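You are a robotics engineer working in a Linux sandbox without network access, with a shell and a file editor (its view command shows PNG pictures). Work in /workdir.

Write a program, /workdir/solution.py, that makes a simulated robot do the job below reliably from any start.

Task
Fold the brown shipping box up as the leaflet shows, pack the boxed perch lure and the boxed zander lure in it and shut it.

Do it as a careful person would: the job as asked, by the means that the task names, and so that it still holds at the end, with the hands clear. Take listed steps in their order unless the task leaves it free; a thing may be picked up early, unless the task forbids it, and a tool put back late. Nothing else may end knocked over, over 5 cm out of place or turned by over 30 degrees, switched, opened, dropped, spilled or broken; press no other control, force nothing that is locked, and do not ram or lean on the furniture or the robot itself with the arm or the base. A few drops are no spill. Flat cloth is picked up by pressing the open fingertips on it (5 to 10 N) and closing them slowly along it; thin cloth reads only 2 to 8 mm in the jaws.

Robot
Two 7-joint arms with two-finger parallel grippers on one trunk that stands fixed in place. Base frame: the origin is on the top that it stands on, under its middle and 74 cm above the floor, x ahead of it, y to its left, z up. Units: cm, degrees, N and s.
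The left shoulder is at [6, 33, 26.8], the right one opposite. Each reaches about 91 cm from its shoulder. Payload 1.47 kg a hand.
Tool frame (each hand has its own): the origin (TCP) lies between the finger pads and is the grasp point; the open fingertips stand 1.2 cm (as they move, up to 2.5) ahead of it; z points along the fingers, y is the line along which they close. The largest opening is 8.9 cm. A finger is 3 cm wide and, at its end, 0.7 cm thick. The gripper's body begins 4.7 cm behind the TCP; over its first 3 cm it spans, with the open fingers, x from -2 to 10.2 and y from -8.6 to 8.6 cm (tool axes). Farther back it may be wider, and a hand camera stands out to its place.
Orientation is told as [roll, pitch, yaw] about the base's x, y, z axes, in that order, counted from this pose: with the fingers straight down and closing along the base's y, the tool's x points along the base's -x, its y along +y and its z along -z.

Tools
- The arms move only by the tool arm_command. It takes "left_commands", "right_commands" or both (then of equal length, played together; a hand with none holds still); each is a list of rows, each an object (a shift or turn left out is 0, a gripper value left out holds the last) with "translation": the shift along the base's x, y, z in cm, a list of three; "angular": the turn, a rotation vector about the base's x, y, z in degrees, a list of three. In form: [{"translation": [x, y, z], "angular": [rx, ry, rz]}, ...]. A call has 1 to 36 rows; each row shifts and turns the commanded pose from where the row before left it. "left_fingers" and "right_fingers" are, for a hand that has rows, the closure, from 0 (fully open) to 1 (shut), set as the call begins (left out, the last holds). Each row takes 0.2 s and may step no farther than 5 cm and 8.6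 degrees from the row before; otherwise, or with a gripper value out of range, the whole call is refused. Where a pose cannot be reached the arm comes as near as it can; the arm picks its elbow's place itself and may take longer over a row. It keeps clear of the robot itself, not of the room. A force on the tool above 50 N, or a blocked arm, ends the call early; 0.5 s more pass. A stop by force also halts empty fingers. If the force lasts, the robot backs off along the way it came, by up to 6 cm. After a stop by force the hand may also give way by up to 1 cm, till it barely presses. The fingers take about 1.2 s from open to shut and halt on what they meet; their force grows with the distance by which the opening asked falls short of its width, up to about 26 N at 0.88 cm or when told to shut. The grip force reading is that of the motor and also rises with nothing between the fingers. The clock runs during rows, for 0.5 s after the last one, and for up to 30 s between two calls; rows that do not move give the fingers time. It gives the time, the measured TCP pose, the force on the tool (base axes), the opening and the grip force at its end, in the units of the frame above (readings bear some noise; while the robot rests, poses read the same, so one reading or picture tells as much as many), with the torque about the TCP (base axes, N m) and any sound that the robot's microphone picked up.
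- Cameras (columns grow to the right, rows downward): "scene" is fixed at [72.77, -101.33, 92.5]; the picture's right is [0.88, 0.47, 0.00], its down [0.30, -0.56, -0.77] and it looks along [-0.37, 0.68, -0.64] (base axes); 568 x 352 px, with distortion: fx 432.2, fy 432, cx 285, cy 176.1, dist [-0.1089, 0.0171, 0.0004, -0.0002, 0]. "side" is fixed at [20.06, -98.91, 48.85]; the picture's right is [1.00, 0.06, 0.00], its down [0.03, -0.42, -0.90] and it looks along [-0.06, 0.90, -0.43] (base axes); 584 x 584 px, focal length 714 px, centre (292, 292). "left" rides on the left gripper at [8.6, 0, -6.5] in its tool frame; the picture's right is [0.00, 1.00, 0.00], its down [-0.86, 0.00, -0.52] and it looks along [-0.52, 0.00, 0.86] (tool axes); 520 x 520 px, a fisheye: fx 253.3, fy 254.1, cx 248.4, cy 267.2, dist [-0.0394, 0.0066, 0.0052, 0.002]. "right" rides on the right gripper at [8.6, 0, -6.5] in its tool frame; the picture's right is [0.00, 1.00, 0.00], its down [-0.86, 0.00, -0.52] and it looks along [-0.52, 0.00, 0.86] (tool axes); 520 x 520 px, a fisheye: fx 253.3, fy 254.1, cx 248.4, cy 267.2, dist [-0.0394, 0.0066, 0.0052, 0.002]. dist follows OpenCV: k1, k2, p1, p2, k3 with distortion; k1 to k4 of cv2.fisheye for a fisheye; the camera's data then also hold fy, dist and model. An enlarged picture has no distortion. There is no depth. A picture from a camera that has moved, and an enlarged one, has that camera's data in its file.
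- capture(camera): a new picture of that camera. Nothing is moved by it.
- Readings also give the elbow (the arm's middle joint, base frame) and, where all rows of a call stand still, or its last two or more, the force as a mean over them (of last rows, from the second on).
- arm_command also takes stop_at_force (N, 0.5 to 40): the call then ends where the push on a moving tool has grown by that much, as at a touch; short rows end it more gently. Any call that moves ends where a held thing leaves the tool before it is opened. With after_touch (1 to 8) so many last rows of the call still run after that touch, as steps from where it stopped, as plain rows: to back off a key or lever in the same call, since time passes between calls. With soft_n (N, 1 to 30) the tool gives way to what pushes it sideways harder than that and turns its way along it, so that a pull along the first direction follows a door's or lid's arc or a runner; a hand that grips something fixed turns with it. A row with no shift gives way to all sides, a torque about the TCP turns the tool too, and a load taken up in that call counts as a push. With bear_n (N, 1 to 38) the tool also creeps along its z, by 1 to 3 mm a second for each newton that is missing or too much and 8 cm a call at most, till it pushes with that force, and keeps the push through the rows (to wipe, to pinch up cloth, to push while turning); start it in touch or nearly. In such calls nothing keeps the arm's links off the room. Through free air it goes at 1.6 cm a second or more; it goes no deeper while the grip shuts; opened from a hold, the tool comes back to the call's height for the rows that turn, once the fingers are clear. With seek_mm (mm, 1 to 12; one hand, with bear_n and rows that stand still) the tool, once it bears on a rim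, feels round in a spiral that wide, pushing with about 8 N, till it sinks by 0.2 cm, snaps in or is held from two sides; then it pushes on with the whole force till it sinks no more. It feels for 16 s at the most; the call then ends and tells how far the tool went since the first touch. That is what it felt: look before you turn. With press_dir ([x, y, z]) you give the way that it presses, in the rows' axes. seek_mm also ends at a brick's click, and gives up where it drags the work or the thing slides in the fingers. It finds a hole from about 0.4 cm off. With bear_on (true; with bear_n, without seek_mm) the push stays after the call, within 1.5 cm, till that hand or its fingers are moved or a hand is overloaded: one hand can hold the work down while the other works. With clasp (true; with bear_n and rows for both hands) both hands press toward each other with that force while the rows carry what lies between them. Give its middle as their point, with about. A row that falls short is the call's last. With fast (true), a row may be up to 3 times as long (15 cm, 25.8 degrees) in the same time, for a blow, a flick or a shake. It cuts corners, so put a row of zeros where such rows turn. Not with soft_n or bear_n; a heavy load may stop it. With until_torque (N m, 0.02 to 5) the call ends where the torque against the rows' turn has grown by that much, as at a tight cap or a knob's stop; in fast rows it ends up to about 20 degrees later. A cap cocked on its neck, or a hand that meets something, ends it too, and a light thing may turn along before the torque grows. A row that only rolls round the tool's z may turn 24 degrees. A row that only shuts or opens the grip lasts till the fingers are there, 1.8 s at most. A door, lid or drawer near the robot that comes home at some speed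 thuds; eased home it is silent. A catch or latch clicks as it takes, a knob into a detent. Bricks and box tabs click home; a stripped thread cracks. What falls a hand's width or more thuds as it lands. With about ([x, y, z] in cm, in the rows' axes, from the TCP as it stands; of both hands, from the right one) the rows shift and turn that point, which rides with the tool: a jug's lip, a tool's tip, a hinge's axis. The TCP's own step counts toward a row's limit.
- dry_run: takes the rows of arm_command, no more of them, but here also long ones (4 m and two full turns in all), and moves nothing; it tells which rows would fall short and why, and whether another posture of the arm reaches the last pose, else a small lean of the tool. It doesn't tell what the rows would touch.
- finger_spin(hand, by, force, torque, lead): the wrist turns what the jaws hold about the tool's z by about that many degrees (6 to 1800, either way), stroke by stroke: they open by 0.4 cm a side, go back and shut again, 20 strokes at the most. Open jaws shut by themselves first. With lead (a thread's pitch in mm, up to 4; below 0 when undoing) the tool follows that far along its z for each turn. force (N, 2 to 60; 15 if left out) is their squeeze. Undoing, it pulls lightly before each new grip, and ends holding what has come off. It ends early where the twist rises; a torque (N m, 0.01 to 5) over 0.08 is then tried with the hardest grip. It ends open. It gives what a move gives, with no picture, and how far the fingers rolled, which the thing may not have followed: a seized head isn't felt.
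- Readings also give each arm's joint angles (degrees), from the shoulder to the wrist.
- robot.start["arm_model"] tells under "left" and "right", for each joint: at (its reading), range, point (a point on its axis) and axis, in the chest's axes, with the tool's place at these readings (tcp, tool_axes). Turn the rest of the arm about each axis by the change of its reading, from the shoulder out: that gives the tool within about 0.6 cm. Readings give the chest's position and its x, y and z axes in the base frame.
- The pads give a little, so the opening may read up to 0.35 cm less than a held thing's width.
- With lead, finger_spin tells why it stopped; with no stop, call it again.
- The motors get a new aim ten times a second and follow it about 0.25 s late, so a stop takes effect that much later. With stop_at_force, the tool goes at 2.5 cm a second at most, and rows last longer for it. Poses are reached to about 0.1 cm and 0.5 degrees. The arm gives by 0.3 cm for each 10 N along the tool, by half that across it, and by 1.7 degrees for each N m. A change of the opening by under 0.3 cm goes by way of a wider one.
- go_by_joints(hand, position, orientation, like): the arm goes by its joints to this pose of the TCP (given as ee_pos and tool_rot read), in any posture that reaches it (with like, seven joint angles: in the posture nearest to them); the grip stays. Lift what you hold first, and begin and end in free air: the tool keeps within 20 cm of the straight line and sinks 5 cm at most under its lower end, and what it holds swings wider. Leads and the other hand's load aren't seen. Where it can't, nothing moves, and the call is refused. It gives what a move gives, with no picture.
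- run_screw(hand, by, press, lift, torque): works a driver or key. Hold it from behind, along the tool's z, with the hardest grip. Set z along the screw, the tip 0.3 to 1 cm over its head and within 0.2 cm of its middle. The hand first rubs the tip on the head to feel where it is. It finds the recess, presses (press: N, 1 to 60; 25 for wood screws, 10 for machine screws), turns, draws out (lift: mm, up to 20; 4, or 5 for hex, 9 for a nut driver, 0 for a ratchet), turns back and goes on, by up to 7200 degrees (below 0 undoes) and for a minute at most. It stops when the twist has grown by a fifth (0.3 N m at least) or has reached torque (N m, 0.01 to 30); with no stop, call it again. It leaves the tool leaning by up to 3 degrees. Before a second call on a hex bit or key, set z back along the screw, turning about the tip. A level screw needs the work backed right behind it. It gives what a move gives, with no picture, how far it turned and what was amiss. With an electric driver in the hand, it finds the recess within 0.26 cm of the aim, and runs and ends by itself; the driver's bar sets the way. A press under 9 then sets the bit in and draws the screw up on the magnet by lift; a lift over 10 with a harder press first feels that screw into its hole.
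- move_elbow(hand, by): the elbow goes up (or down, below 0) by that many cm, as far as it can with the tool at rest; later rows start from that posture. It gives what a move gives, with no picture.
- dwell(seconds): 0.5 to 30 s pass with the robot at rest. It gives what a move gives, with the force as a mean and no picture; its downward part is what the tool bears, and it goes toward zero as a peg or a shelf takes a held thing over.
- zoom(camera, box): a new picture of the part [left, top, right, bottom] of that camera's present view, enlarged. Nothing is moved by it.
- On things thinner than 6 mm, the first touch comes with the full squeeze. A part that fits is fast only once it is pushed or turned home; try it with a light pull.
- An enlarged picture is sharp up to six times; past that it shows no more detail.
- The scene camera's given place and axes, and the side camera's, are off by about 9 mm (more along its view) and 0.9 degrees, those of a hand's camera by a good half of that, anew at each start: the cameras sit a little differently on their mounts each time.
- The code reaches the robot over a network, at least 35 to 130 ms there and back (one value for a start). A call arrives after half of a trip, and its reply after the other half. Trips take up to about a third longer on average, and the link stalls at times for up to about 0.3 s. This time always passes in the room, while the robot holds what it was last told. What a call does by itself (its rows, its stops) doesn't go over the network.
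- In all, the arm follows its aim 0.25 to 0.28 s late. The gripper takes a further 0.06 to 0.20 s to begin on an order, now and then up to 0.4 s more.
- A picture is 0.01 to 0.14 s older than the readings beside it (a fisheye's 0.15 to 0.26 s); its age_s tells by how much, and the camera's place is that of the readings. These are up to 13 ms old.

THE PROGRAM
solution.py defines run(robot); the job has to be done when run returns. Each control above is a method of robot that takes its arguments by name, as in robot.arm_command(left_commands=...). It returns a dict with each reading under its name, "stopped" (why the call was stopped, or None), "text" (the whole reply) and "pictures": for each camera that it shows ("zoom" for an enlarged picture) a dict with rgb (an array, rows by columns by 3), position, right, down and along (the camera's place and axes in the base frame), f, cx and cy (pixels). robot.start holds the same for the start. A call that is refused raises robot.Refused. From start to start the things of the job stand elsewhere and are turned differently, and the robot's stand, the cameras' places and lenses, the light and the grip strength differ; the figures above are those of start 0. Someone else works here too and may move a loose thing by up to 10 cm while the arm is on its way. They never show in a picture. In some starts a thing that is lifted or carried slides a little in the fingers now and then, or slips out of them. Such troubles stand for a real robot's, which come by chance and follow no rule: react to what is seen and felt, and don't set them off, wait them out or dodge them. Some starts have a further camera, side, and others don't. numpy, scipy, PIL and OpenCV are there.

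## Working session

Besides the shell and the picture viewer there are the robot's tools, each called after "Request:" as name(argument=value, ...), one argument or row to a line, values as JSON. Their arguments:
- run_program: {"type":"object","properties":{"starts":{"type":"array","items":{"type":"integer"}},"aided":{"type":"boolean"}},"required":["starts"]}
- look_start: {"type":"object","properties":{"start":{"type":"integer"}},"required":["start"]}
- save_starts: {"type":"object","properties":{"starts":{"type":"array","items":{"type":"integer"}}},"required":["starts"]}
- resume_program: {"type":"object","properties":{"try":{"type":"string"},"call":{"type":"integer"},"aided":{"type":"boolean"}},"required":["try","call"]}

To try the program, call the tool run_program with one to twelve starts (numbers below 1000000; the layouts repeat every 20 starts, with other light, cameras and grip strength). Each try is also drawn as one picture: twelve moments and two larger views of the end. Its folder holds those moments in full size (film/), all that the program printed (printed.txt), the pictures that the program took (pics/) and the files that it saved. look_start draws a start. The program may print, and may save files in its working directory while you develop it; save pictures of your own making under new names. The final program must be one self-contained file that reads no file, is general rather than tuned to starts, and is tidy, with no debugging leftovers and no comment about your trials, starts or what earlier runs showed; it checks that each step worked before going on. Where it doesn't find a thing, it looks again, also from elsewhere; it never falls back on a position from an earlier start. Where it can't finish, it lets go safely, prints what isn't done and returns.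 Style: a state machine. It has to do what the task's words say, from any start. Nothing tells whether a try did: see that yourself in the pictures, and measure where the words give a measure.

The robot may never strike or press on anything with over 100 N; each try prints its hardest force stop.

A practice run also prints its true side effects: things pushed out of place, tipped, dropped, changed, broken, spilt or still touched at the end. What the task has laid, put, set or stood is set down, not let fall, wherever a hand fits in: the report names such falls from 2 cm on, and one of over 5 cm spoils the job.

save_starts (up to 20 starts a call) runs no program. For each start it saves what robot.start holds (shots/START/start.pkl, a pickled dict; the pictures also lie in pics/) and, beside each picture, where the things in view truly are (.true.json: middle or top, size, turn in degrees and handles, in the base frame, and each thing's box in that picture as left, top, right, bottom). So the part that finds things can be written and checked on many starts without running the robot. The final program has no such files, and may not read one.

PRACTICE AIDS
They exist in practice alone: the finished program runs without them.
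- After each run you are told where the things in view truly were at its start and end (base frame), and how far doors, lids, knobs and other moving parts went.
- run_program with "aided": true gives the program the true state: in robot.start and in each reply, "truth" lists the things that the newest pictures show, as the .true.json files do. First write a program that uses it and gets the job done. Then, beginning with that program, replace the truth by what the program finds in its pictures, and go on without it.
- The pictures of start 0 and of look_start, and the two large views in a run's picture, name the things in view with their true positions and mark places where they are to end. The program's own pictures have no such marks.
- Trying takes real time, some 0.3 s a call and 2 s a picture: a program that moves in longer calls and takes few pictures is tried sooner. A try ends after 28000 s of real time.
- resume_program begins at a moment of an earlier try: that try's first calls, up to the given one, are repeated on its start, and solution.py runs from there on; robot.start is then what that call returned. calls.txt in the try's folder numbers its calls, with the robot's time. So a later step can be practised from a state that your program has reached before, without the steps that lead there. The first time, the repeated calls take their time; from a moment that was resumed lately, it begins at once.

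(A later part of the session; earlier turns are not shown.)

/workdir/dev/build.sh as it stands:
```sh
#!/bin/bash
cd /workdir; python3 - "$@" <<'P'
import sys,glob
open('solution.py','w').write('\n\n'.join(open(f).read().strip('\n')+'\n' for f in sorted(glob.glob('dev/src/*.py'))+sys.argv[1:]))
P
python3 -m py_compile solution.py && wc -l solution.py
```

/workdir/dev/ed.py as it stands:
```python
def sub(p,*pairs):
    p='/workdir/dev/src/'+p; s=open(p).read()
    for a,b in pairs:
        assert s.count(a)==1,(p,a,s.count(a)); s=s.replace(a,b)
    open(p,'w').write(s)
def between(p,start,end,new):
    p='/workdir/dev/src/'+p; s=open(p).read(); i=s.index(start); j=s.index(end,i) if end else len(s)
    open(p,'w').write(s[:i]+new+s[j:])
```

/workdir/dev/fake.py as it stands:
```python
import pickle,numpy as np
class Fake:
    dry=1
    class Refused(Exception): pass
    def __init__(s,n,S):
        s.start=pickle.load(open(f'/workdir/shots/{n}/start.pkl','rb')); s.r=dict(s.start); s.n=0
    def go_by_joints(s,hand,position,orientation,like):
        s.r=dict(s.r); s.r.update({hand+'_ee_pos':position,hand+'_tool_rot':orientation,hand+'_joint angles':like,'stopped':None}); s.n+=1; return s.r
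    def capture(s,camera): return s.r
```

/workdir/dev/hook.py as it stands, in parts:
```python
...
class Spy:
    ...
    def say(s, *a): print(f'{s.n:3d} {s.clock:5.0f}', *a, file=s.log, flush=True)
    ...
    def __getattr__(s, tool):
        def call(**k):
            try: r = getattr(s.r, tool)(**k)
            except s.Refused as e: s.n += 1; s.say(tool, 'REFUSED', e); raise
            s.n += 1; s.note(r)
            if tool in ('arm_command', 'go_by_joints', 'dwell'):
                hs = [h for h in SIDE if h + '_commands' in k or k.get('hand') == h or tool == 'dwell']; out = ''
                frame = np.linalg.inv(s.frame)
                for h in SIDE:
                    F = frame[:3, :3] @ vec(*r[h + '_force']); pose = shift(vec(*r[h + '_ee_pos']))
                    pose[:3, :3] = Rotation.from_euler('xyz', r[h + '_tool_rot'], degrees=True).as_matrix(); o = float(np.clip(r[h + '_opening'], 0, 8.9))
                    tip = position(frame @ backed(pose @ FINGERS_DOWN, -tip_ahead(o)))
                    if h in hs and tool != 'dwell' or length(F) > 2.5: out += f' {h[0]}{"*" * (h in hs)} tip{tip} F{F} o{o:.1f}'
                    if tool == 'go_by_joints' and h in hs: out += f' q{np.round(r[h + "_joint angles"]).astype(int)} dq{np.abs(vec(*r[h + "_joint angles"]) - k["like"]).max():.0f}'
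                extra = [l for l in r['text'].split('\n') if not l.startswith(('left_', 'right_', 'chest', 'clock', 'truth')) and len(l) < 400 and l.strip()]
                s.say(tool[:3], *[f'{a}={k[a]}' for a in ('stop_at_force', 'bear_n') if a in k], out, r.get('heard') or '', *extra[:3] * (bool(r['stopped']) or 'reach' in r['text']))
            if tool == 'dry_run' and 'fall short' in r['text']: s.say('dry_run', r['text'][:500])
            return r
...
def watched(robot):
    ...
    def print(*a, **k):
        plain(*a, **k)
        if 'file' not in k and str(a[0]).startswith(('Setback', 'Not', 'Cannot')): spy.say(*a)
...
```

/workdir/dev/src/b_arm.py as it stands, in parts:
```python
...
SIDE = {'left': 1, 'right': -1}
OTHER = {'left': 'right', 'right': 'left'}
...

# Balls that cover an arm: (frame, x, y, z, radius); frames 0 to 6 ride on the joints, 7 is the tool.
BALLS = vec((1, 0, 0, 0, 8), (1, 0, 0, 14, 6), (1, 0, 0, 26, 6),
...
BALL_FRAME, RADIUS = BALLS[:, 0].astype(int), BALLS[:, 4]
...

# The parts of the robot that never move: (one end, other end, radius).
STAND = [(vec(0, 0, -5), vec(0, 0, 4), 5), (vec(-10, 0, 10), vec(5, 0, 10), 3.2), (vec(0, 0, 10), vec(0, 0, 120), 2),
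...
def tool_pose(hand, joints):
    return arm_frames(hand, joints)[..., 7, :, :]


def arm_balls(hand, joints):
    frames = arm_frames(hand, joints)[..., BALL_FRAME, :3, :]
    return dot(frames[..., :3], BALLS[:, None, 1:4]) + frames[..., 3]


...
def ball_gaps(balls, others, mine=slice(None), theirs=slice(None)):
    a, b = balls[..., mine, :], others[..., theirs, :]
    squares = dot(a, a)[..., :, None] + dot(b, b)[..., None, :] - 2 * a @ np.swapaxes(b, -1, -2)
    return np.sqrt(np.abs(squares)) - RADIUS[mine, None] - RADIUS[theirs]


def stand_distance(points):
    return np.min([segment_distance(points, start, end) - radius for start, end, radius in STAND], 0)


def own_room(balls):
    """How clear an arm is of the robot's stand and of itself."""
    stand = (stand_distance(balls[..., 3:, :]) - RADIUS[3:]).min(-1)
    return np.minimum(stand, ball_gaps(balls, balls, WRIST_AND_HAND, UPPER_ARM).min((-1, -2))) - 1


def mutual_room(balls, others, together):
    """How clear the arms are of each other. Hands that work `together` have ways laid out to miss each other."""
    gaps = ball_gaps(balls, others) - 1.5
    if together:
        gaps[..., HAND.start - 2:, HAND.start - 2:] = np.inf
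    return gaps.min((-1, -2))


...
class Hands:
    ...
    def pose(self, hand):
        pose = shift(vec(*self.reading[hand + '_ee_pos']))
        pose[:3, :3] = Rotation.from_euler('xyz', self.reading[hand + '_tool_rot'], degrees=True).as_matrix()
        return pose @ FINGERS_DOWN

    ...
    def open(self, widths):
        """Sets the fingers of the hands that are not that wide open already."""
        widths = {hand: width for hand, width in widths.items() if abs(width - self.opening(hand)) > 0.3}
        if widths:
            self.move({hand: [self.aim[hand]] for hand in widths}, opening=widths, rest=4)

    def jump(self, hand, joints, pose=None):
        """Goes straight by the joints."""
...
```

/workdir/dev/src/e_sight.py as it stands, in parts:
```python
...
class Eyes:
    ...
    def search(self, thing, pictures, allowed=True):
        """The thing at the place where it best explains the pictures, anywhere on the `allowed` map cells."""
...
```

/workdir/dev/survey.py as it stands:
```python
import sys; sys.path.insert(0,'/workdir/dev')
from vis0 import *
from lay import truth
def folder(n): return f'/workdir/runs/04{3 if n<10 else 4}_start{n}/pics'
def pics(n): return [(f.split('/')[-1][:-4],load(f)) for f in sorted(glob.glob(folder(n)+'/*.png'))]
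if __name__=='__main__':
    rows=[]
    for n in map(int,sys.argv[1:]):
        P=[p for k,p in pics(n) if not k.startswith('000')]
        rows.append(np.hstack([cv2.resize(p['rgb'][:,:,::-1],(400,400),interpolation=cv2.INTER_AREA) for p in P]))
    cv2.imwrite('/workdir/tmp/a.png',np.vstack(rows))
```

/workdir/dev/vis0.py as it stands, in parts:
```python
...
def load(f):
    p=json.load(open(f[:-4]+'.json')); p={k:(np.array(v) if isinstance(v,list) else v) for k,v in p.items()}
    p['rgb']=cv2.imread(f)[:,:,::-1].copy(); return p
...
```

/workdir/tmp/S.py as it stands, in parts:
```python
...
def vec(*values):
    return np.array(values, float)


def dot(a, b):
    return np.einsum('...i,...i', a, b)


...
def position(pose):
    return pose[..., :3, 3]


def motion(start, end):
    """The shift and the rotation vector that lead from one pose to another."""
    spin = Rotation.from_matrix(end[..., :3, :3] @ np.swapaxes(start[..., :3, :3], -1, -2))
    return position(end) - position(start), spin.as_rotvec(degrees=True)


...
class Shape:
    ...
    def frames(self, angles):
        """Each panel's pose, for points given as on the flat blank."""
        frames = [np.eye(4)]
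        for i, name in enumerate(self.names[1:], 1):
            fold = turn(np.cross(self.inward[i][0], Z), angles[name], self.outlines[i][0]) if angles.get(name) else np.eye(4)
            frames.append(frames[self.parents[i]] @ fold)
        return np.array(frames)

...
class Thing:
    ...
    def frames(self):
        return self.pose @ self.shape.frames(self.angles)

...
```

```bash
cd /workdir; python3 - <<'E'
import sys; sys.path.insert(0,'dev')
from ed import *
sub('../hook.py',("s.say(tool, 'REFUSED', e); raise","s.say(tool, 'REFUSED', e, *[f'{a}={np.round(v, 1).tolist()}' for a, v in k.items() if a in ('position', 'orientation', 'like')]); s.refused = k; raise"))
E
cat > dev/x2.py <<'E'
def run(robot):
    spy, job = watched(robot); hands = job.hands
    def recover():
        k = spy.refused; h = k['hand']; like = vec(*k['like']); q = hands.joints(h)
        print('from', q, 'to', like, 'other', hands.joints(OTHER[h]))
        way = np.linspace(q, like, 9); b = arm_balls(h, way); ob = arm_balls(OTHER[h], hands.joints(OTHER[h]))
        print('own', own_room(b), 'mutual', mutual_room(b, ob, False), 'z', position(tool_pose(h, way))[:, 2])
        for n, joints in enumerate(way[1:], 1):
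            off, spin = motion(hands.pose(h), tool_pose(h, joints))
            t = robot.dry_run(**{h + '_commands': [{'translation': off.tolist(), 'angular': spin.tolist()}]})['text']
            try: hands.jump(h, joints); print(n, 'ok', hands.joints(h), t[:60] * ('short' in t))
            except Setback as e: print(n, 'refused', joints, position(tool_pose(h, joints)), t[:330])
    job.recover = recover
    job.run()
E
dev/build.sh dev/hook.py dev/x2.py
```

```text
1820 solution.py
```

Request:
run_program(
  starts=[10,5,0],
  aided=true,
)

```text
start 10: the program ran to its end; ended at 59 s after 30 calls; force stops 0; side effects: none; picture: runs/050_start10/film.png
truly, at the start (base frame, cm): brown shipping box middle [8.3, 15.3, 0.2], turned 92.0 degrees; boxed perch lure middle [17.6, 53.5, 1.9], turned 84.0 degrees; brown shipping box inside top [8.1, 15.3, 0.3], turned 92.0 degrees; boxed zander lure middle [9.0, 54.3, 1.9], turned 84.0 degrees; boxed roach lure middle [0.5, 55.2, 1.9], turned 84.0 degrees; order board middle [9.8, 54.3, 0.6], turned 84.0 degrees; brown shipping box inner wall middle [24.7, 15.8, 0.2], turned to -0.0 degrees (shut 90.0, open 0.0); brown shipping box left front ear middle [17.9, 3.1, 0.2], turned to -0.0 degrees (shut 90.0, open 0.0); brown shipping box wall top middle [21.4, 15.7, 0.2], turned to -0.0 degrees (shut 90.0, open 0.0); brown shipping box front wall middle [18.0, 15.6, 0.2], turned to -0.0 degrees (shut 90.0, open 0.0); brown shipping box left side middle [8.7, 2.8, 0.2], turned to -0.0 degrees (shut 90.0, open 0.0); brown shipping box right front ear middle [17.1, 28.0, 0.2], turned to -0.0 degrees (shut 90.0, open 0.0)
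truly, at the end (base frame, cm): brown shipping box middle [8.3, 15.3, 0.2], turned 92.0 degrees; boxed perch lure middle [17.6, 53.5, 1.9], turned 84.0 degrees; brown shipping box inside top [8.1, 15.3, 0.3], turned 92.0 degrees; boxed zander lure middle [9.0, 54.3, 1.9], turned 84.0 degrees; brown shipping box left side middle [8.7, 2.8, 0.2], turned to -0.0 degrees (shut 90.0, open 0.0); brown shipping box back wall middle [-1.5, 15.0, 0.2], turned to -0.0 degrees (shut 90.0, open 0.0); brown shipping box left back ear middle [-0.6, 2.5, 0.2], turned to 0.0 degrees (shut 90.0, open 0.0); brown shipping box front wall middle [18.0, 15.6, 0.2], turned to -0.0 degrees (shut 90.0, open 0.0); brown shipping box left front ear middle [17.9, 3.1, 0.2], turned to -0.0 degrees (shut 90.0, open 0.0); brown shipping box wall top middle [21.4, 15.7, 0.2], turned to -0.0 degrees (shut 90.0, open 0.0); brown shipping box right side middle [7.9, 27.7, 0.2], turned to -0.0 degrees (shut 90.0, open 0.0); brown shipping box lid middle [-10.7, 14.7, 0.2], turned to -0.0 degrees (shut 90.0, open 0.0); brown shipping box inner wall middle [24.7, 15.8, 0.2], turned to -0.0 degrees (shut 90.0, open 0.0); brown shipping box right back ear middle [-1.4, 27.4, 0.2], turned to 0.0 degrees (shut 90.0, open 0.0); brown shipping box left lid wing middle [-10.6, 3.5, 0.2], turned to 0.0 degrees (shut 90.0, open 0.0); brown shipping box right front ear middle [17.1, 28.0, 0.2], turned to -0.0 degrees (shut 90.0, open 0.0)
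truly, parts that move: brown shipping box inner wall turns from 90 (shut) to 0 (open) degrees: -0 at the start, -0 to -0 on the way, -0 at the end; brown shipping box left front ear turns from 90 (shut) to 0 (open) degrees: -0 at the start, -0 to -0 on the way, -0 at the end; brown shipping box wall top turns from 90 (shut) to 0 (open) degrees: -0 at the start, -0 to -0 on the way, -0 at the end; brown shipping box front wall turns from 90 (shut) to 0 (open) degrees: -0 at the start, -0 to -0 on the way, -0 at the end; brown shipping box left side turns from 90 (shut) to 0 (open) degrees: -0 at the start, -0 to -0 on the way, -0 at the end; brown shipping box right front ear turns from 90 (shut) to 0 (open) degrees: -0 at the start, -0 to -0 on the way, -0 at the end; brown shipping box right side turns from 90 (shut) to 0 (open) degrees: -0 at the start, -0 to -0 on the way, -0 at the end; brown shipping box back wall turns from 90 (shut) to 0 (open) degrees: -0 at the start, -0 to -0 on the way, -0 at the end
10 PLAY drag_blank   left !. at [ 8.2 15.3 92. ] score 2.0 cpu 30
Setback: go_by_joints was refused: it found no way there; nothing moved.
from [ 21.  -32.3  21.9 152.9 -91.9   1.8 -27.9] to [  18.2  -44.2   47.1  157.3 -144.4  -61.4   39. ] other [  -7.4  -21.1   21.8  122.6   24.7   99.5 -143.1]
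own [11.6 10.5  7.7  3.4  0.6  1.2  3.1  5.6  2.7] mutual [ 7.9  8.3  9.2 13.1 17.2 18.8 19.2 19.7 20.4] z [27.9 26.5 24.6 22.3 19.9 17.7 15.9 14.9 14.7]
1 ok [ 20.7 -33.9  25.1 153.9 -96.4  -5.9 -21.6] 
2 ok [  19.8  -35.6   28.7  154.3 -104.   -14.4  -11.9] 
3 ok [  19.7  -37.    31.9  154.5 -111.8  -22.    -2.2] 
4 ok [  19.2  -38.5   34.9  155.2 -117.7  -30.     5.5] 
5 ok [  19.   -39.8   37.8  155.9 -124.1  -37.9   13.2] 
6 ok [  18.7  -41.4   40.6  156.6 -130.7  -45.7   21.3] 
7 ok [  18.3  -42.8   43.7  156.9 -137.5  -53.6   29.8] 
8 refused [  18.2  -44.2   47.1  157.3 -144.4  -61.4   39. ] [ 5.5 16.  14.7] every row is in reach

start 5: the program ran to its end; ended at 54 s after 31 calls; force stops 0; side effects: none; picture: runs/050_start5/film.png
truly, at the start (base frame, cm): brown shipping box middle [9.3, -15.2, 0.2], turned -4.0 degrees; boxed perch lure middle [10.5, -51.1, 1.9], turned -87.0 degrees; brown shipping box inside top [9.3, -15.0, 0.3], turned -4.0 degrees; boxed zander lure middle [19.1, -50.7, 1.9], turned -87.0 degrees; shipping box leaflet middle [52.6, -19.9, 13.3], turned -91.0 degrees; order board middle [18.3, -50.7, 0.6], turned -87.0 degrees; brown shipping box right back ear middle [22.3, -6.8, 0.2], turned to 0.0 degrees (shut 90.0, open 0.0); boxed roach lure middle [27.7, -50.2, 1.9], turned -87.0 degrees; brown shipping box right lid wing middle [21.7, 3.3, 0.2], turned to 0.0 degrees (shut 90.0, open 0.0); brown shipping box right side middle [21.7, -16.0, 0.2], turned to -0.0 degrees (shut 90.0, open 0.0); brown shipping box inner wall middle [8.2, -31.6, 0.2], turned to 0.0 degrees (shut 90.0, open 0.0); brown shipping box right front ear middle [21.1, -25.3, 0.2], turned to -0.0 degrees (shut 90.0, open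 0.0); brown shipping box wall top middle [8.4, -28.3, 0.2], turned to 0.0 degrees (shut 90.0, open 0.0)
truly, at the end (base frame, cm): brown shipping box middle [9.3, -15.2, 0.2], turned -4.0 degrees; boxed perch lure middle [10.5, -51.1, 1.9], turned -87.0 degrees; brown shipping box inside top [9.3, -15.0, 0.3], turned -4.0 degrees; boxed zander lure middle [19.1, -50.7, 1.9], turned -87.0 degrees; brown shipping box right side middle [21.7, -16.0, 0.2], turned to -0.0 degrees (shut 90.0, open 0.0); brown shipping box right front ear middle [21.1, -25.3, 0.2], turned to -0.0 degrees (shut 90.0, open 0.0); brown shipping box front wall middle [8.7, -24.9, 0.2], turned to -0.0 degrees (shut 90.0, open 0.0); brown shipping box right back ear middle [22.3, -6.8, 0.2], turned to 0.0 degrees (shut 90.0, open 0.0); brown shipping box wall top middle [8.4, -28.3, 0.2], turned to 0.0 degrees (shut 90.0, open 0.0); brown shipping box back wall middle [10.0, -5.5, 0.2], turned to -0.0 degrees (shut 90.0, open 0.0); brown shipping box inner wall middle [8.2, -31.6, 0.2], turned to 0.0 degrees (shut 90.0, open 0.0); brown shipping box left side middle [-3.1, -14.4, 0.2], turned to -0.0 degrees (shut 90.0, open 0.0); brown shipping box left front ear middle [-3.7, -23.6, 0.2], turned to -0.0 degrees (shut 90.0, open 0.0); brown shipping box right lid wing middle [21.7, 3.3, 0.2], turned to 0.0 degrees (shut 90.0, open 0.0); brown shipping box lid middle [10.6, 3.7, 0.2], turned to -0.0 degrees (shut 90.0, open 0.0); brown shipping box left back ear middle [-2.5, -5.1, 0.2], turned to 0.0 degrees (shut 90.0, open 0.0)
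truly, parts that move: brown shipping box right back ear turns from 90 (shut) to 0 (open) degrees: 0 at the start, 0 to 0 on the way, 0 at the end; brown shipping box right lid wing turns from 90 (shut) to 0 (open) degrees: 0 at the start, 0 to 0 on the way, 0 at the end; brown shipping box right side turns from 90 (shut) to 0 (open) degrees: -0 at the start, -0 to -0 on the way, -0 at the end; brown shipping box inner wall turns from 90 (shut) to 0 (open) degrees: 0 at the start, 0 to 0 on the way, 0 at the end; brown shipping box right front ear turns from 90 (shut) to 0 (open) degrees: -0 at the start, -0 to -0 on the way, -0 at the end; brown shipping box wall top turns from 90 (shut) to 0 (open) degrees: 0 at the start, 0 to 0 on the way, 0 at the end; brown shipping box lid flap turns from 90 (shut) to 0 (open) degrees: -0 at the start, -0 to -0 on the way, -0 at the end; brown shipping box lid turns from 90 (shut) to 0 (open) degrees: -0 at the start, -0 to -0 on the way, -0 at the end
11 PLAY drag_blank   left .. at [  9.2 -15.1 356.1] score 4.9 cpu 26
Setback: go_by_joints was refused: it found no way there; nothing moved.
from [  19.9  -19.2   -0.8  123.1   19.2   96.3 -135.9] to [-47.6 -32.9  21.6  87.   13.9 123.3  41.9] other [  76.2   13.7    3.1  113.5   -0.6   53.  -104.5]
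own [19.3 19.9 18.8 17.5 16.  14.4 12.7 11.1  9.8] mutual [2.7 3.6 3.6 3.6 3.6 3.6 3.6 3.6 3.6] z [31.1 34.5 37.9 41.1 44.2 47.2 49.8 52.3 54.4]
1 ok [  11.6  -21.1    1.7  118.8   18.6   99.6 -113.7] 
2 ok [  2.3 -22.7   5.3 114.1  18.1 103.  -91.7] 
3 ok [ -3.2 -24.2   5.9 109.7  16.8 106.1 -68.5] 
4 ok [-11.8 -26.    9.1 105.2  16.  109.5 -46.2] 
5 refused [-22.3 -27.8  13.2 100.5  15.9 113.2 -24.8] [ 33.6 -28.8  47.2] every row is in reach
6 refused [-30.8 -29.5  16.   96.   15.2 116.5  -2.6] [ 32.6 -30.7  49.8] every row is in reach
7 refused [-39.2 -31.2  18.8  91.5  14.5 119.9  19.7] [ 31.3 -32.1  52.3] every row is in reach
8 refused [-47.6 -32.9  21.6  87.   13.9 123.3  41.9] [ 30.  -33.   54.4] every row is in reach

start 0: the program ran to its end; ended at 166 s after 77 calls; force stops 0; side effects: none; picture: runs/050_start0/film.png
truly, at the start (base frame, cm): brown shipping box middle [17.8, -16.6, 0.2], turned 180.0 degrees; boxed perch lure middle [24.7, 21.2, 1.9], turned 1.0 degrees; brown shipping box inside top [17.8, -16.7, 0.3], turned 180.0 degrees; boxed zander lure middle [24.5, 29.8, 1.9], turned 1.0 degrees; brown shipping box left front ear middle [30.3, -7.3, 0.2], turned to -0.0 degrees (shut 90.0, open 0.0); brown shipping box left side middle [30.2, -16.6, 0.2], turned to -0.0 degrees (shut 90.0, open 0.0); brown shipping box left back ear middle [30.2, -25.9, 0.2], turned to 0.0 degrees (shut 90.0, open 0.0); brown shipping box front wall middle [17.8, -6.8, 0.2], turned to -0.0 degrees (shut 90.0, open 0.0); brown shipping box wall top middle [17.8, -3.5, 0.2], turned to 0.0 degrees (shut 90.0, open 0.0); brown shipping box inner wall middle [17.8, -0.1, 0.2], turned to 0.0 degrees (shut 90.0, open 0.0); brown shipping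 box back wall middle [17.8, -26.3, 0.2], turned to -0.0 degrees (shut 90.0, open 0.0); boxed roach lure middle [24.4, 38.4, 1.9], turned 1.0 degrees; brown shipping box left lid wing middle [28.9, -35.8, 0.2], turned to 0.0 degrees (shut 90.0, open 0.0); order board middle [24.6, 29.0, 0.6], turned 1.0 degrees; brown shipping box right front ear middle [5.4, -7.3, 0.2], turned to -0.0 degrees (shut 90.0, open 0.0); brown shipping box lid middle [17.7, -35.5, 0.2], turned to -0.0 degrees (shut 90.0, open 0.0)
truly, at the end (base frame, cm): brown shipping box middle [29.6, -11.7, 0.2], turned -120.0 degrees; boxed perch lure middle [24.7, 21.2, 1.9], turned 1.0 degrees; brown shipping box inside top [29.8, -11.8, 0.3], turned -120.0 degrees; boxed zander lure middle [24.5, 29.8, 1.9], turned 1.0 degrees; brown shipping box right back ear middle [31.5, -27.1, 0.2], turned to 0.1 degrees (shut 90.0, open 0.0); brown shipping box left side middle [34.5, -3.3, 3.2], turned to 84.1 degrees (shut 90.0, open 0.0); brown shipping box right side middle [23.4, -22.5, 0.2], turned to 0.3 degrees (shut 90.0, open 0.0); brown shipping box left back ear middle [42.7, -7.4, 3.1], turned to -10.9 degrees (shut 90.0, open 0.0); brown shipping box left front ear middle [26.7, 1.8, 3.1], turned to -10.9 degrees (shut 90.0, open 0.0); brown shipping box right lid wing middle [40.8, -31.0, 0.2], turned to 0.3 degrees (shut 90.0, open 0.0); brown shipping box back wall middle [38.1, -16.6, 0.2], turned to -0.0 degrees (shut 90.0, open 0.0); brown shipping box right front ear middle [15.4, -17.9, 0.2], turned to 0.3 degrees (shut 90.0, open 0.0); brown shipping box front wall middle [21.2, -6.9, 0.2], turned to 0.1 degrees (shut 90.0, open 0.0); brown shipping box lid middle [46.0, -21.1,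 0.2], turned to -0.0 degrees (shut 90.0, open 0.0); brown shipping box wall top middle [18.2, -5.2, 0.2], turned to 0.0 degrees (shut 90.0, open 0.0); brown shipping box left lid wing middle [51.9, -11.6, 0.2], turned to 0.0 degrees (shut 90.0, open 0.0)
truly, parts that move: brown shipping box left front ear turns from 90 (shut) to 0 (open) degrees: -0 at the start, -27 to -0 on the way, -10.9 at the end; brown shipping box left side turns from 90 (shut) to 0 (open) degrees: -0 at the start, -0 to 146.3 on the way, 84.1 at the end; brown shipping box left back ear turns from 90 (shut) to 0 (open) degrees: 0 at the start, -27 to 0 on the way, -10.9 at the end; brown shipping box front wall turns from 90 (shut) to 0 (open) degrees: -0 at the start, -0 to 0.1 on the way, 0.1 at the end; brown shipping box wall top turns from 90 (shut) to 0 (open) degrees: 0 at the start, 0 to 0 on the way, 0 at the end; brown shipping box inner wall turns from 90 (shut) to 0 (open) degrees: 0 at the start, 0 to 0 on the way, 0 at the end; brown shipping box back wall turns from 90 (shut) to 0 (open) degrees: -0 at the start, -0 to 0.1 on the way, -0 at the end; brown shipping box left lid wing turns from 90 (shut) to 0 (open) degrees: 0 at the start, 0 to 0 on the way, 0 at the end
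12 PLAY crease raise the left side [0] left .! at [ 17.7 -16.7 180.1] score 1.9 cpu 15
    measure ls 88/84 | [ 17.5 -16.5 180. ] lbe=-11 lfe=-11 ls=84
Done: raise the left side.
39 PLAY slide_box   left .. at [ 17.5 -16.8 179.9] score 7.3 cpu 36
58 PLAY crease raise the right side [5] right !. at [ 29.6 -11.8 240.7] score 4.9 cpu 40
Setback: go_by_joints was refused: it found no way there; nothing moved.
from [-50.3 -23.   42.8 133.9 -72.1  13.3 -19.2] to [ -72.9  -26.1   62.5  153.1 -149.   -59.7  -97.3] other [ 62.9   4.  -11.2 123.2   0.9  53.1  21.3]
own [11.3 11.  10.7 10.4 10.2 10.1 10.   6.3  3.2] mutual [13.1 12.1 10.1 10.2  9.5  9.8 11.4 12.5 14.4] z [36.1 32.8 28.6 24.1 19.6 15.8 13.1 12.  12.5]
1 ok [-50.2 -22.1  43.  135.9 -84.6   5.8 -27. ] 
2 ok [-52.2 -22.4  44.9 139.  -90.5  -3.  -40.3] 
3 ok [ -57.9  -23.8   49.3  141.3 -100.6  -13.8  -49.2] 
4 ok [ -60.   -23.4   51.7  143.  -112.6  -22.1  -56.5] 
5 ok [ -62.2  -23.4   53.5  145.5 -122.4  -31.1  -66.1] 
6 ok [ -65.   -23.8   55.7  148.5 -131.2  -40.1  -76.8] 
7 ok [ -67.3  -23.7   58.1  150.7 -141.   -49.1  -85.6] 
8 refused [ -72.9  -26.1   62.5  153.1 -149.   -59.7  -97.3] [ 21.1 -28.3  12.5] every row is in reach
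```

```bash
cd /workdir/dev; cat offline.py | head -40; cat > q1.py <<'E'
from offline import *
tiles=[]
for n in (0,3,8,13):
    st=pickle.load(open(f'/workdir/shots/{n}/start.pkl','rb'))
    for cam in ('scene',):
        p=st['pictures'][cam]; im=cv2.resize(np.asarray(p['rgb']),None,fx=1.4,fy=1.4,interpolation=cv2.INTER_CUBIC)
        R=np.array([p['right'],p['down'],p['along']]); 
        def proj(P):
            L=(P-vec(*p['position']))@R.T; x=L[:,:2]/L[:,2:]; r2=(x**2).sum(1,keepdims=True); d=p.get('dist') or [0,0]
            return (x*(1+d[0]*r2+d[1]*r2**2)*p['f']+(p['cx'],p['cy']))*1.4,L[:,2]
        for h in SIDE:
            b=arm_balls(h,vec(*st[h+'_joint angles'])); px,z=proj(b)
            for c,r,zz in zip(px[:12],RADIUS,z): cv2.circle(im,tuple(np.round(c).astype(int).tolist()),int(1.4*p['f']*r/zz),(0,255,0) if h=='left' else (0,128,255),1)
        tiles.append(cv2.resize(im,(795,493)))
        print(n,st['left_joint angles'],st['right_joint angles'])
cv2.imwrite('/workdir/tmp/a.png',np.vstack([np.hstack(tiles[:2]),np.hstack(tiles[2:])])[...,::-1])
E
python3 q1.py
```

```text
import sys,json,glob,pickle,time,importlib,numpy as np,cv2
sys.path.insert(0,'/workdir/dev')
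import survey
src='\n\n'.join(open(f).read() for f in sorted(glob.glob('/workdir/dev/src/*.py')))
open('/workdir/tmp/S.py','w').write(src); sys.path.insert(0,'/workdir/tmp')
import S
from S import *
from fake import Fake
def survey_setup(n):
    """pictures of the survey run with a stand-in for the readings"""
    R=Fake(n,S); hands=Hands(R); room=Room(hands); eyes=Eyes(hands,room)
    P=[(k,p) for k,p in survey.pics(n) if not k.startswith('000')]
    out=[]
    for i,(pt,d,lean) in enumerate((((33,19,29),(1,0,0),0),((30,15,29),(-.9,-.44,0),-28))):
        r=dict(R.start)
        for h in SIDE:
            pose=finger(vec(*pt)*(1,SIDE[h],1),unit(vec(*d)*(1,SIDE[h],1)),lean)
            r[h+'_ee_pos']=position(pose); r[h+'_tool_rot']=Rotation.from_matrix((pose@FINGERS_DOWN)[:3,:3]).as_euler('xyz',degrees=True); r[h+'_joint angles']=joints_for(h,pose,35,1)
        hands.reading=r
        for k,p in P[2*i:2*i+2]: out.append(Picture(p,k[4:],hands,eyes))
    eyes.learn_table_colour(out)
    return hands,room,eyes,out
def draw(picture,things,s=1):
    im=np.clip(np.asarray(picture.shot['rgb'])[:,:,::-1]*1.4,0,255).astype('u1'); im[picture.clear==0]//=2; im[picture.clear==0,0]+=60
    im=cv2.resize(im,None,fx=s,fy=s,interpolation=cv2.INTER_CUBIC)
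    for t in things:
        e=Edges(t,picture,0.35); a=e.agreement()
        for p,k,o in zip(e.pixels+e.rim[:,None]*e.normals,a,e.outward):
            cv2.circle(im,tuple(np.round((p+.5)*s-.5).astype(int).tolist()),1,((0,255,0) if o else (255,255,0)) if k>0 else (0,0,255),-1)
    return im
def true_box(T):
    b=T['brown shipping box']; c=vec(*b['centre'][:2]); yaw=b['yaw']; num=den=0
    for name,(u,v) in {'left side':(-12.45,0),'right side':(12.45,0),'inner wall':(0,-16.45),'lid':(0,18.9),'lid flap':(0,27.7)}.items():
        t=T.get('brown shipping box '+name)
        if t and t['centre'][2]<0.3:
            d=vec(*t['centre'][:2])-c; w=u*u+v*v; num+=w*wrap(math.degrees(math.atan2(d[1],d[0])-math.atan2(v,u))-yaw); den+=w
    return vec(*c,yaw+(num/den if den else 0))Traceback (most recent call last):
  File "/workdir/dev/q1.py", line 12, in <module>
    b=arm_balls(h,vec(*st[h+'_joint angles'])); px,z=proj(b)
                                                     ~~~~^^^
  File "/workdir/dev/q1.py", line 9, in proj
    L=(P-vec(*p['position']))@R.T; x=L[:,:2]/L[:,2:]; r2=(x**2).sum(1,keepdims=True); d=p.get('dist') or [0,0]
                                                                                        ^^^^^^^^^^^^^^^^^^^^^^
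ValueError: The truth value of an array with more than one element is ambiguous. Use a.any() or a.all()
```

View /workdir/tmp/a.png

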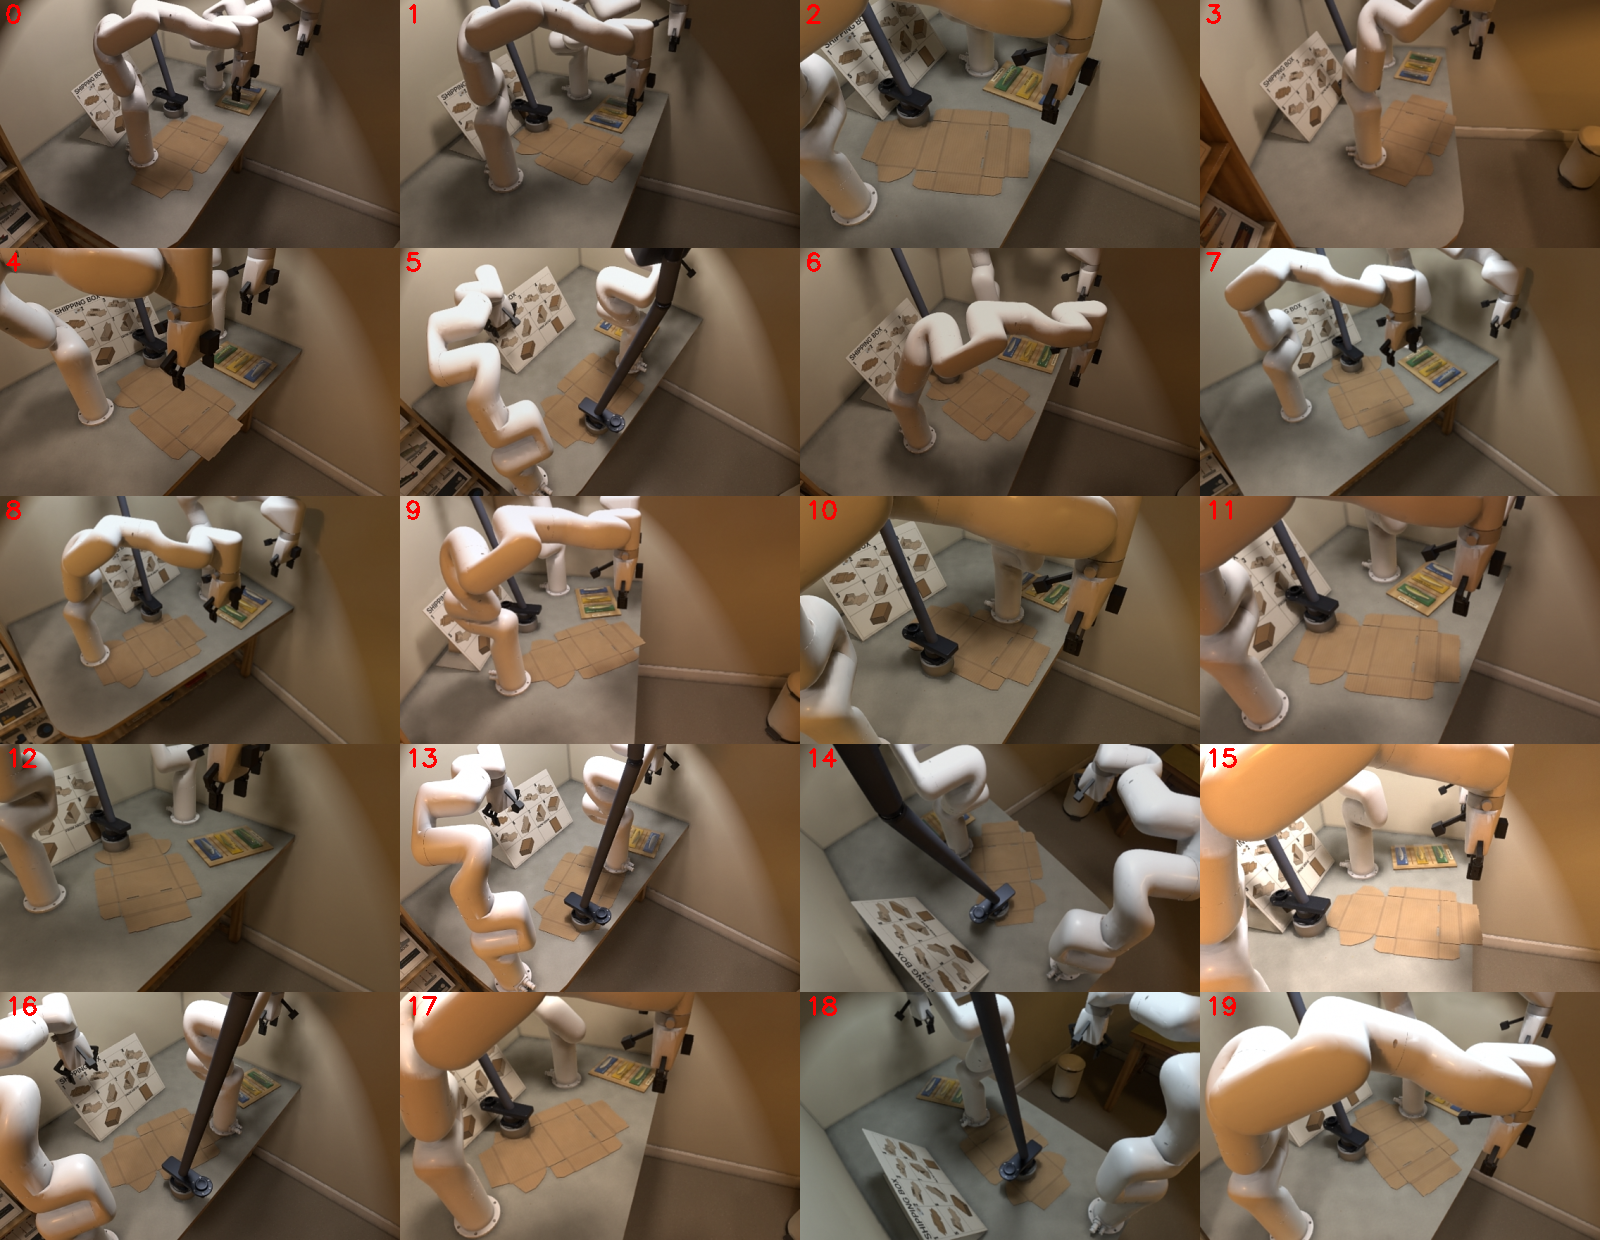

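```bash
cd /workdir/dev; sed -i "s/d=p.get('dist') or \[0,0\]/d=p.get('dist',[0,0])/; s/for n in (0,3,8,13)/for n in (0,5,8,13)/" q1.py; python3 q1.py
```

```text
0 [70.1, 63.3, -118.8, 103.3, 55.5, 108.4, 134.0] [44.2, -14.9, -6.4, 121.3, -1.7, 73.5, -141.5]
5 [26.5, 22.2, 17.2, 91.4, -6.9, 67.5, -134.9] [-87.0, -36.7, -1.4, 142.3, -0.9, 74.5, 92.1]
8 [-32.8, -25.4, 16.7, 125.1, 7.2, 79.4, 161.0] [36.4, 12.9, 6.8, 83.1, -1.6, 84.1, -136.7]
13 [44.0, 4.2, 5.3, 98.1, -0.4, 77.7, -130.7] [-81.0, -36.9, -5.8, 136.4, -3.5, 80.4, 95.0]
```

View /workdir/tmp/a.png

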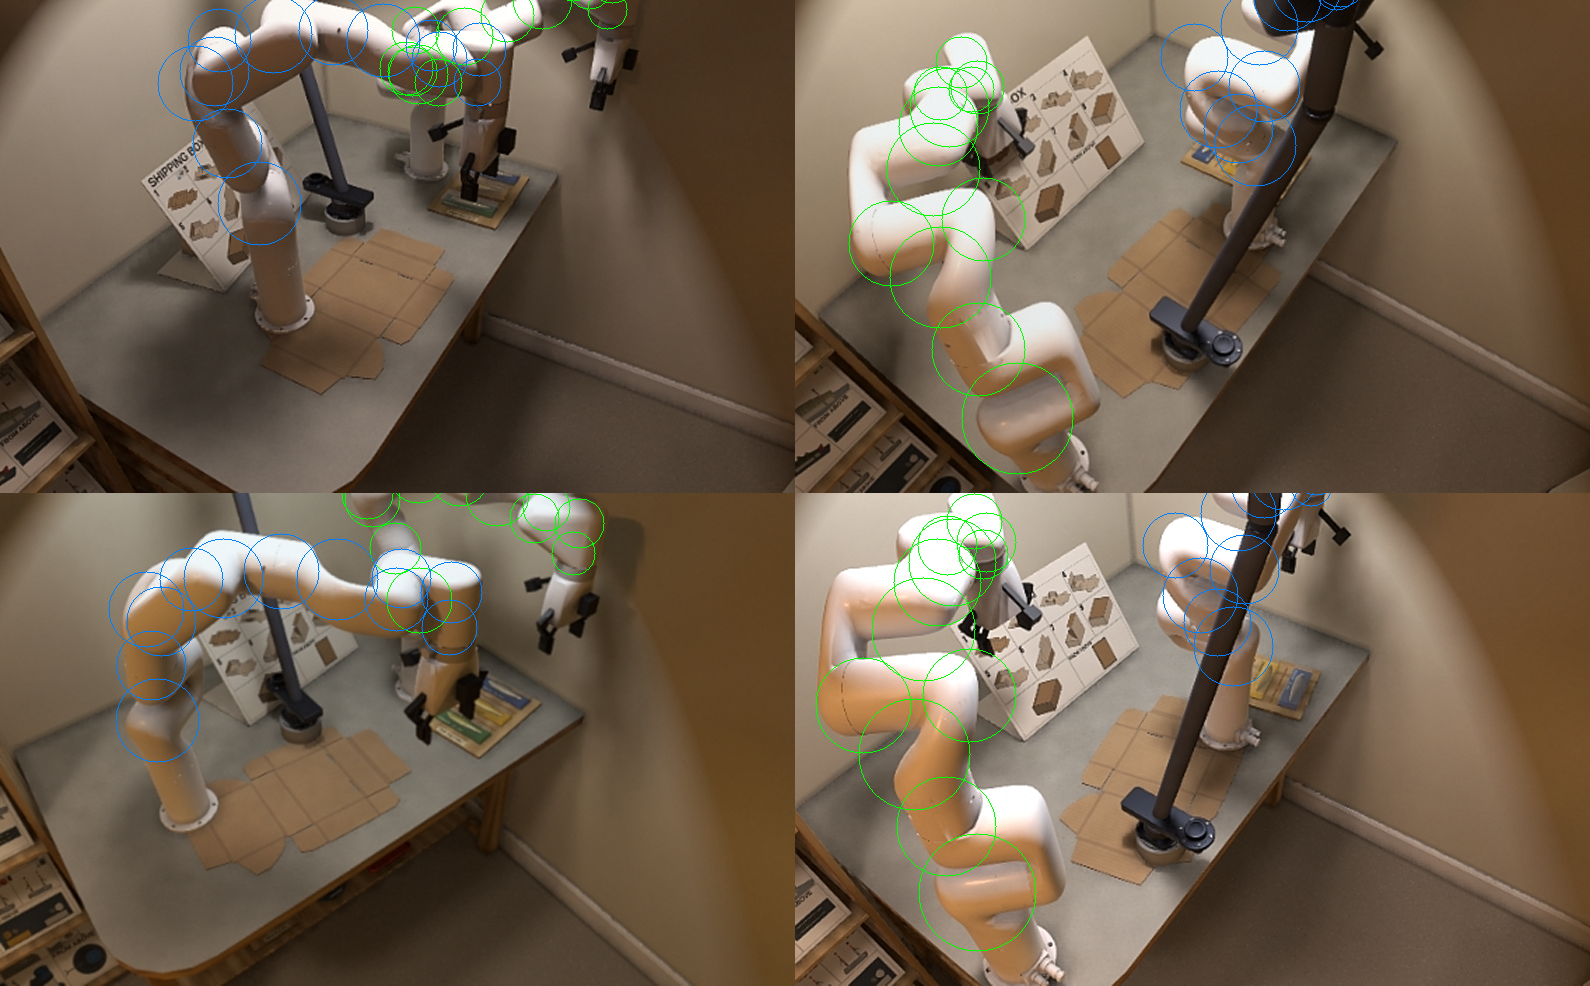

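```bash
cd /workdir/dev; python3 - <<'E'
from ed import *
between('b_arm.py','# Balls that cover an arm','# The parts of the robot that never move','''# Balls that cover the left arm, whose mirror image is the right: (frame, x, y, z, radius).
# Frames 0 to 6 ride on the joints, 7 is the tool.
BALLS = vec((1, 0, 0, 0, 6.5), (1, 0, -8, 0, 5.2), (1, 0, -8, 10, 4.8), (1, 0, 0, 14, 5.8), (1, 0, 0, 26, 5.5),
            (3, 0, 6, 0, 5.2), (3, 0, -0.5, 0, 5.2), (3, -6.5, 6.5, 8, 4.6), (3, -7.7, 0, 13, 5.5),
            (4, 0, 0, -11, 5.5), (4, 0, 3, 0, 4.5), (4, 0, -3, 0, 4.5), (5, -7.6, 0, 0, 4.5), (5, -7.6, 0, 6, 4.2),
            (7, 0, 0, -15, 4), (7, 0, 2, -11, 3.4), (7, 0, -2, -11, 3.4), (7, 0, 3, -6, 2.8), (7, 0, -3, -6, 2.8),
            (7, -4.4, 0, -10.1, 2.2), (7, 9.2, 0, -8.3, 2.4), (7, 0, 0, -2.5, 2.2), (7, 0, 0, 0.8, 1.7))
BALL_FRAME, RADIUS = BALLS[:, 0].astype(int), BALLS[:, 4]
UPPER_ARM, LOWER_ARM, WRIST_AND_HAND, HAND = slice(0, 5), slice(5, None), slice(10, None), slice(14, None)

''')
sub('b_arm.py',("dot(frames[..., :3], BALLS[:, None, 1:4])","dot(frames[..., :3], BALLS[:, None, 1:4] * (1, SIDE[hand], 1))"),
 ("stand_distance(balls[..., 3:, :]) - RADIUS[3:]","stand_distance(balls[..., LOWER_ARM, :]) - RADIUS[LOWER_ARM]"))
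E
sed -i 's/px\[:12\]/px[:14]/' q1.py; python3 q1.py >/dev/null; cat > q2.py <<'E'
from offline import *
np.set_printoptions(precision=1,suppress=True,linewidth=160)
def show(h,q,o,tag):
    b=arm_balls(h,vec(*q)); ob=arm_balls(OTHER[h],vec(*o)); g=ball_gaps(b,b,WRIST_AND_HAND,UPPER_ARM); i,j=np.unravel_index(g.argmin(),g.shape); st=stand_distance(b[5:])-RADIUS[5:]; m=ball_gaps(b,ob); a,c=np.unravel_index(m.argmin(),m.shape)
    print(tag,'self %.1f'%g.min(),(i+10,j),'stand %.1f'%st.min(),st.argmin()+5,'mutual %.1f'%m.min(),(a,c))
o=[-7.4,-21.1,21.8,122.6,24.7,99.5,-143.1]
for q in ([19.7,-37.,31.9,154.5,-111.8,-22.,-2.2],[19.2,-38.5,34.9,155.2,-117.7,-30.,5.5],[19.,-39.8,37.8,155.9,-124.1,-37.9,13.2],[18.3,-42.8,43.7,156.9,-137.5,-53.6,29.8]): show('left',q,o,'ok')
show('left',[18.2,-44.2,47.1,157.3,-144.4,-61.4,39.],o,'NO')
o=[76.2,13.7,3.1,113.5,-0.6,53.,-104.5]
show('right',[-11.8,-26.,9.1,105.2,16.,109.5,-46.2],o,'ok'); show('right',[-22.3,-27.8,13.2,100.5,15.9,113.2,-24.8],o,'NO')
o=[62.9,4.,-11.2,123.2,0.9,53.1,21.3]
show('right',[-67.3,-23.7,58.1,150.7,-141.,-49.1,-85.6],o,'ok'); show('right',[-72.9,-26.1,62.5,153.1,-149.,-59.7,-97.3],o,'NO')
import re
for f in sorted(glob.glob('/workdir/runs/049*/log.txt')):
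    q={}
    for l in open(f):
        m=re.search(r'go_  ([lr])\*.* q\[(.*?)\]',l) or re.search(r'go_ .* ([lr])\*.* q\[(.*?)\]',l)
        if m:
            h={'l':'left','r':'right'}[m[1]]; v=vec(*map(float,m[2].split())); b=arm_balls(h,v)
            if own_room(b)<5: show(h,v,[0,0,0,90,0,90,0],'  ran '+h+str(v))
E
python3 q2.py
```

```text
ok self 9.7 (np.int64(12), np.int64(1)) stand 4.3 20 mutual 14.6 (np.int64(22), np.int64(22))
ok self 8.4 (np.int64(12), np.int64(1)) stand 1.5 20 mutual 18.2 (np.int64(18), np.int64(1))
ok self 7.2 (np.int64(13), np.int64(1)) stand 2.2 20 mutual 20.0 (np.int64(18), np.int64(1))
ok self 2.4 (np.int64(15), np.int64(1)) stand 6.6 18 mutual 21.2 (np.int64(10), np.int64(20))
NO self -0.9 (np.int64(15), np.int64(1)) stand 5.5 17 mutual 21.9 (np.int64(10), np.int64(20))
ok self 24.4 (np.int64(22), np.int64(1)) stand 22.9 6 mutual 1.1 (np.int64(1), np.int64(16))
NO self 24.6 (np.int64(22), np.int64(1)) stand 20.8 6 mutual 0.3 (np.int64(1), np.int64(16))
ok self 4.9 (np.int64(20), np.int64(1)) stand 7.5 20 mutual 14.0 (np.int64(19), np.int64(17))
NO self 0.4 (np.int64(16), np.int64(1)) stand 5.0 20 mutual 15.9 (np.int64(19), np.int64(17))
  ran left[ 111.   52. -132.  125.   39.   97.   44.] self 23.4 (np.int64(18), np.int64(0)) stand 4.8 6 mutual 28.4 (np.int64(6), np.int64(2))
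  ran right[ 91. -24.   3. 156. 168. -49. 102.] self 4.4 (np.int64(15), np.int64(0)) stand 3.7 10 mutual 24.7 (np.int64(11), np.int64(2))
  ran right[117. -56. -12. 133. 168. -44. 125.] self 17.5 (np.int64(15), np.int64(0)) stand 1.4 22 mutual 23.0 (np.int64(22), np.int64(2))
  ran left[ 148.   36. -101.  140.   56.   46.  104.] self 21.0 (np.int64(10), np.int64(0)) stand 5.1 8 mutual 23.2 (np.int64(11), np.int64(2))
  ran left[ 146.   35. -100.  140.   55.   45.  104.] self 21.0 (np.int64(10), np.int64(0)) stand 5.7 8 mutual 24.0 (np.int64(11), np.int64(2))
  ran left[  48.    3.   20.  128.   14.   73. -122.] self 25.0 (np.int64(20), np.int64(1)) stand 4.7 22 mutual 13.8 (np.int64(16), np.int64(1))
  ran left[  76.   14.    3.  113.   -1.   53. -104.] self 30.0 (np.int64(11), np.int64(4)) stand 5.7 9 mutual 1.0 (np.int64(20), np.int64(1))
  ran left[  76.   14.    4.  113.   -1.   53. -104.] self 30.0 (np.int64(11), np.int64(4)) stand 5.2 9 mutual 0.9 (np.int64(20), np.int64(1))
  ran left[  75.   14.    4.  113.   -1.   53. -104.] self 30.0 (np.int64(11), np.int64(4)) stand 5.8 9 mutual 1.0 (np.int64(20), np.int64(1))
```

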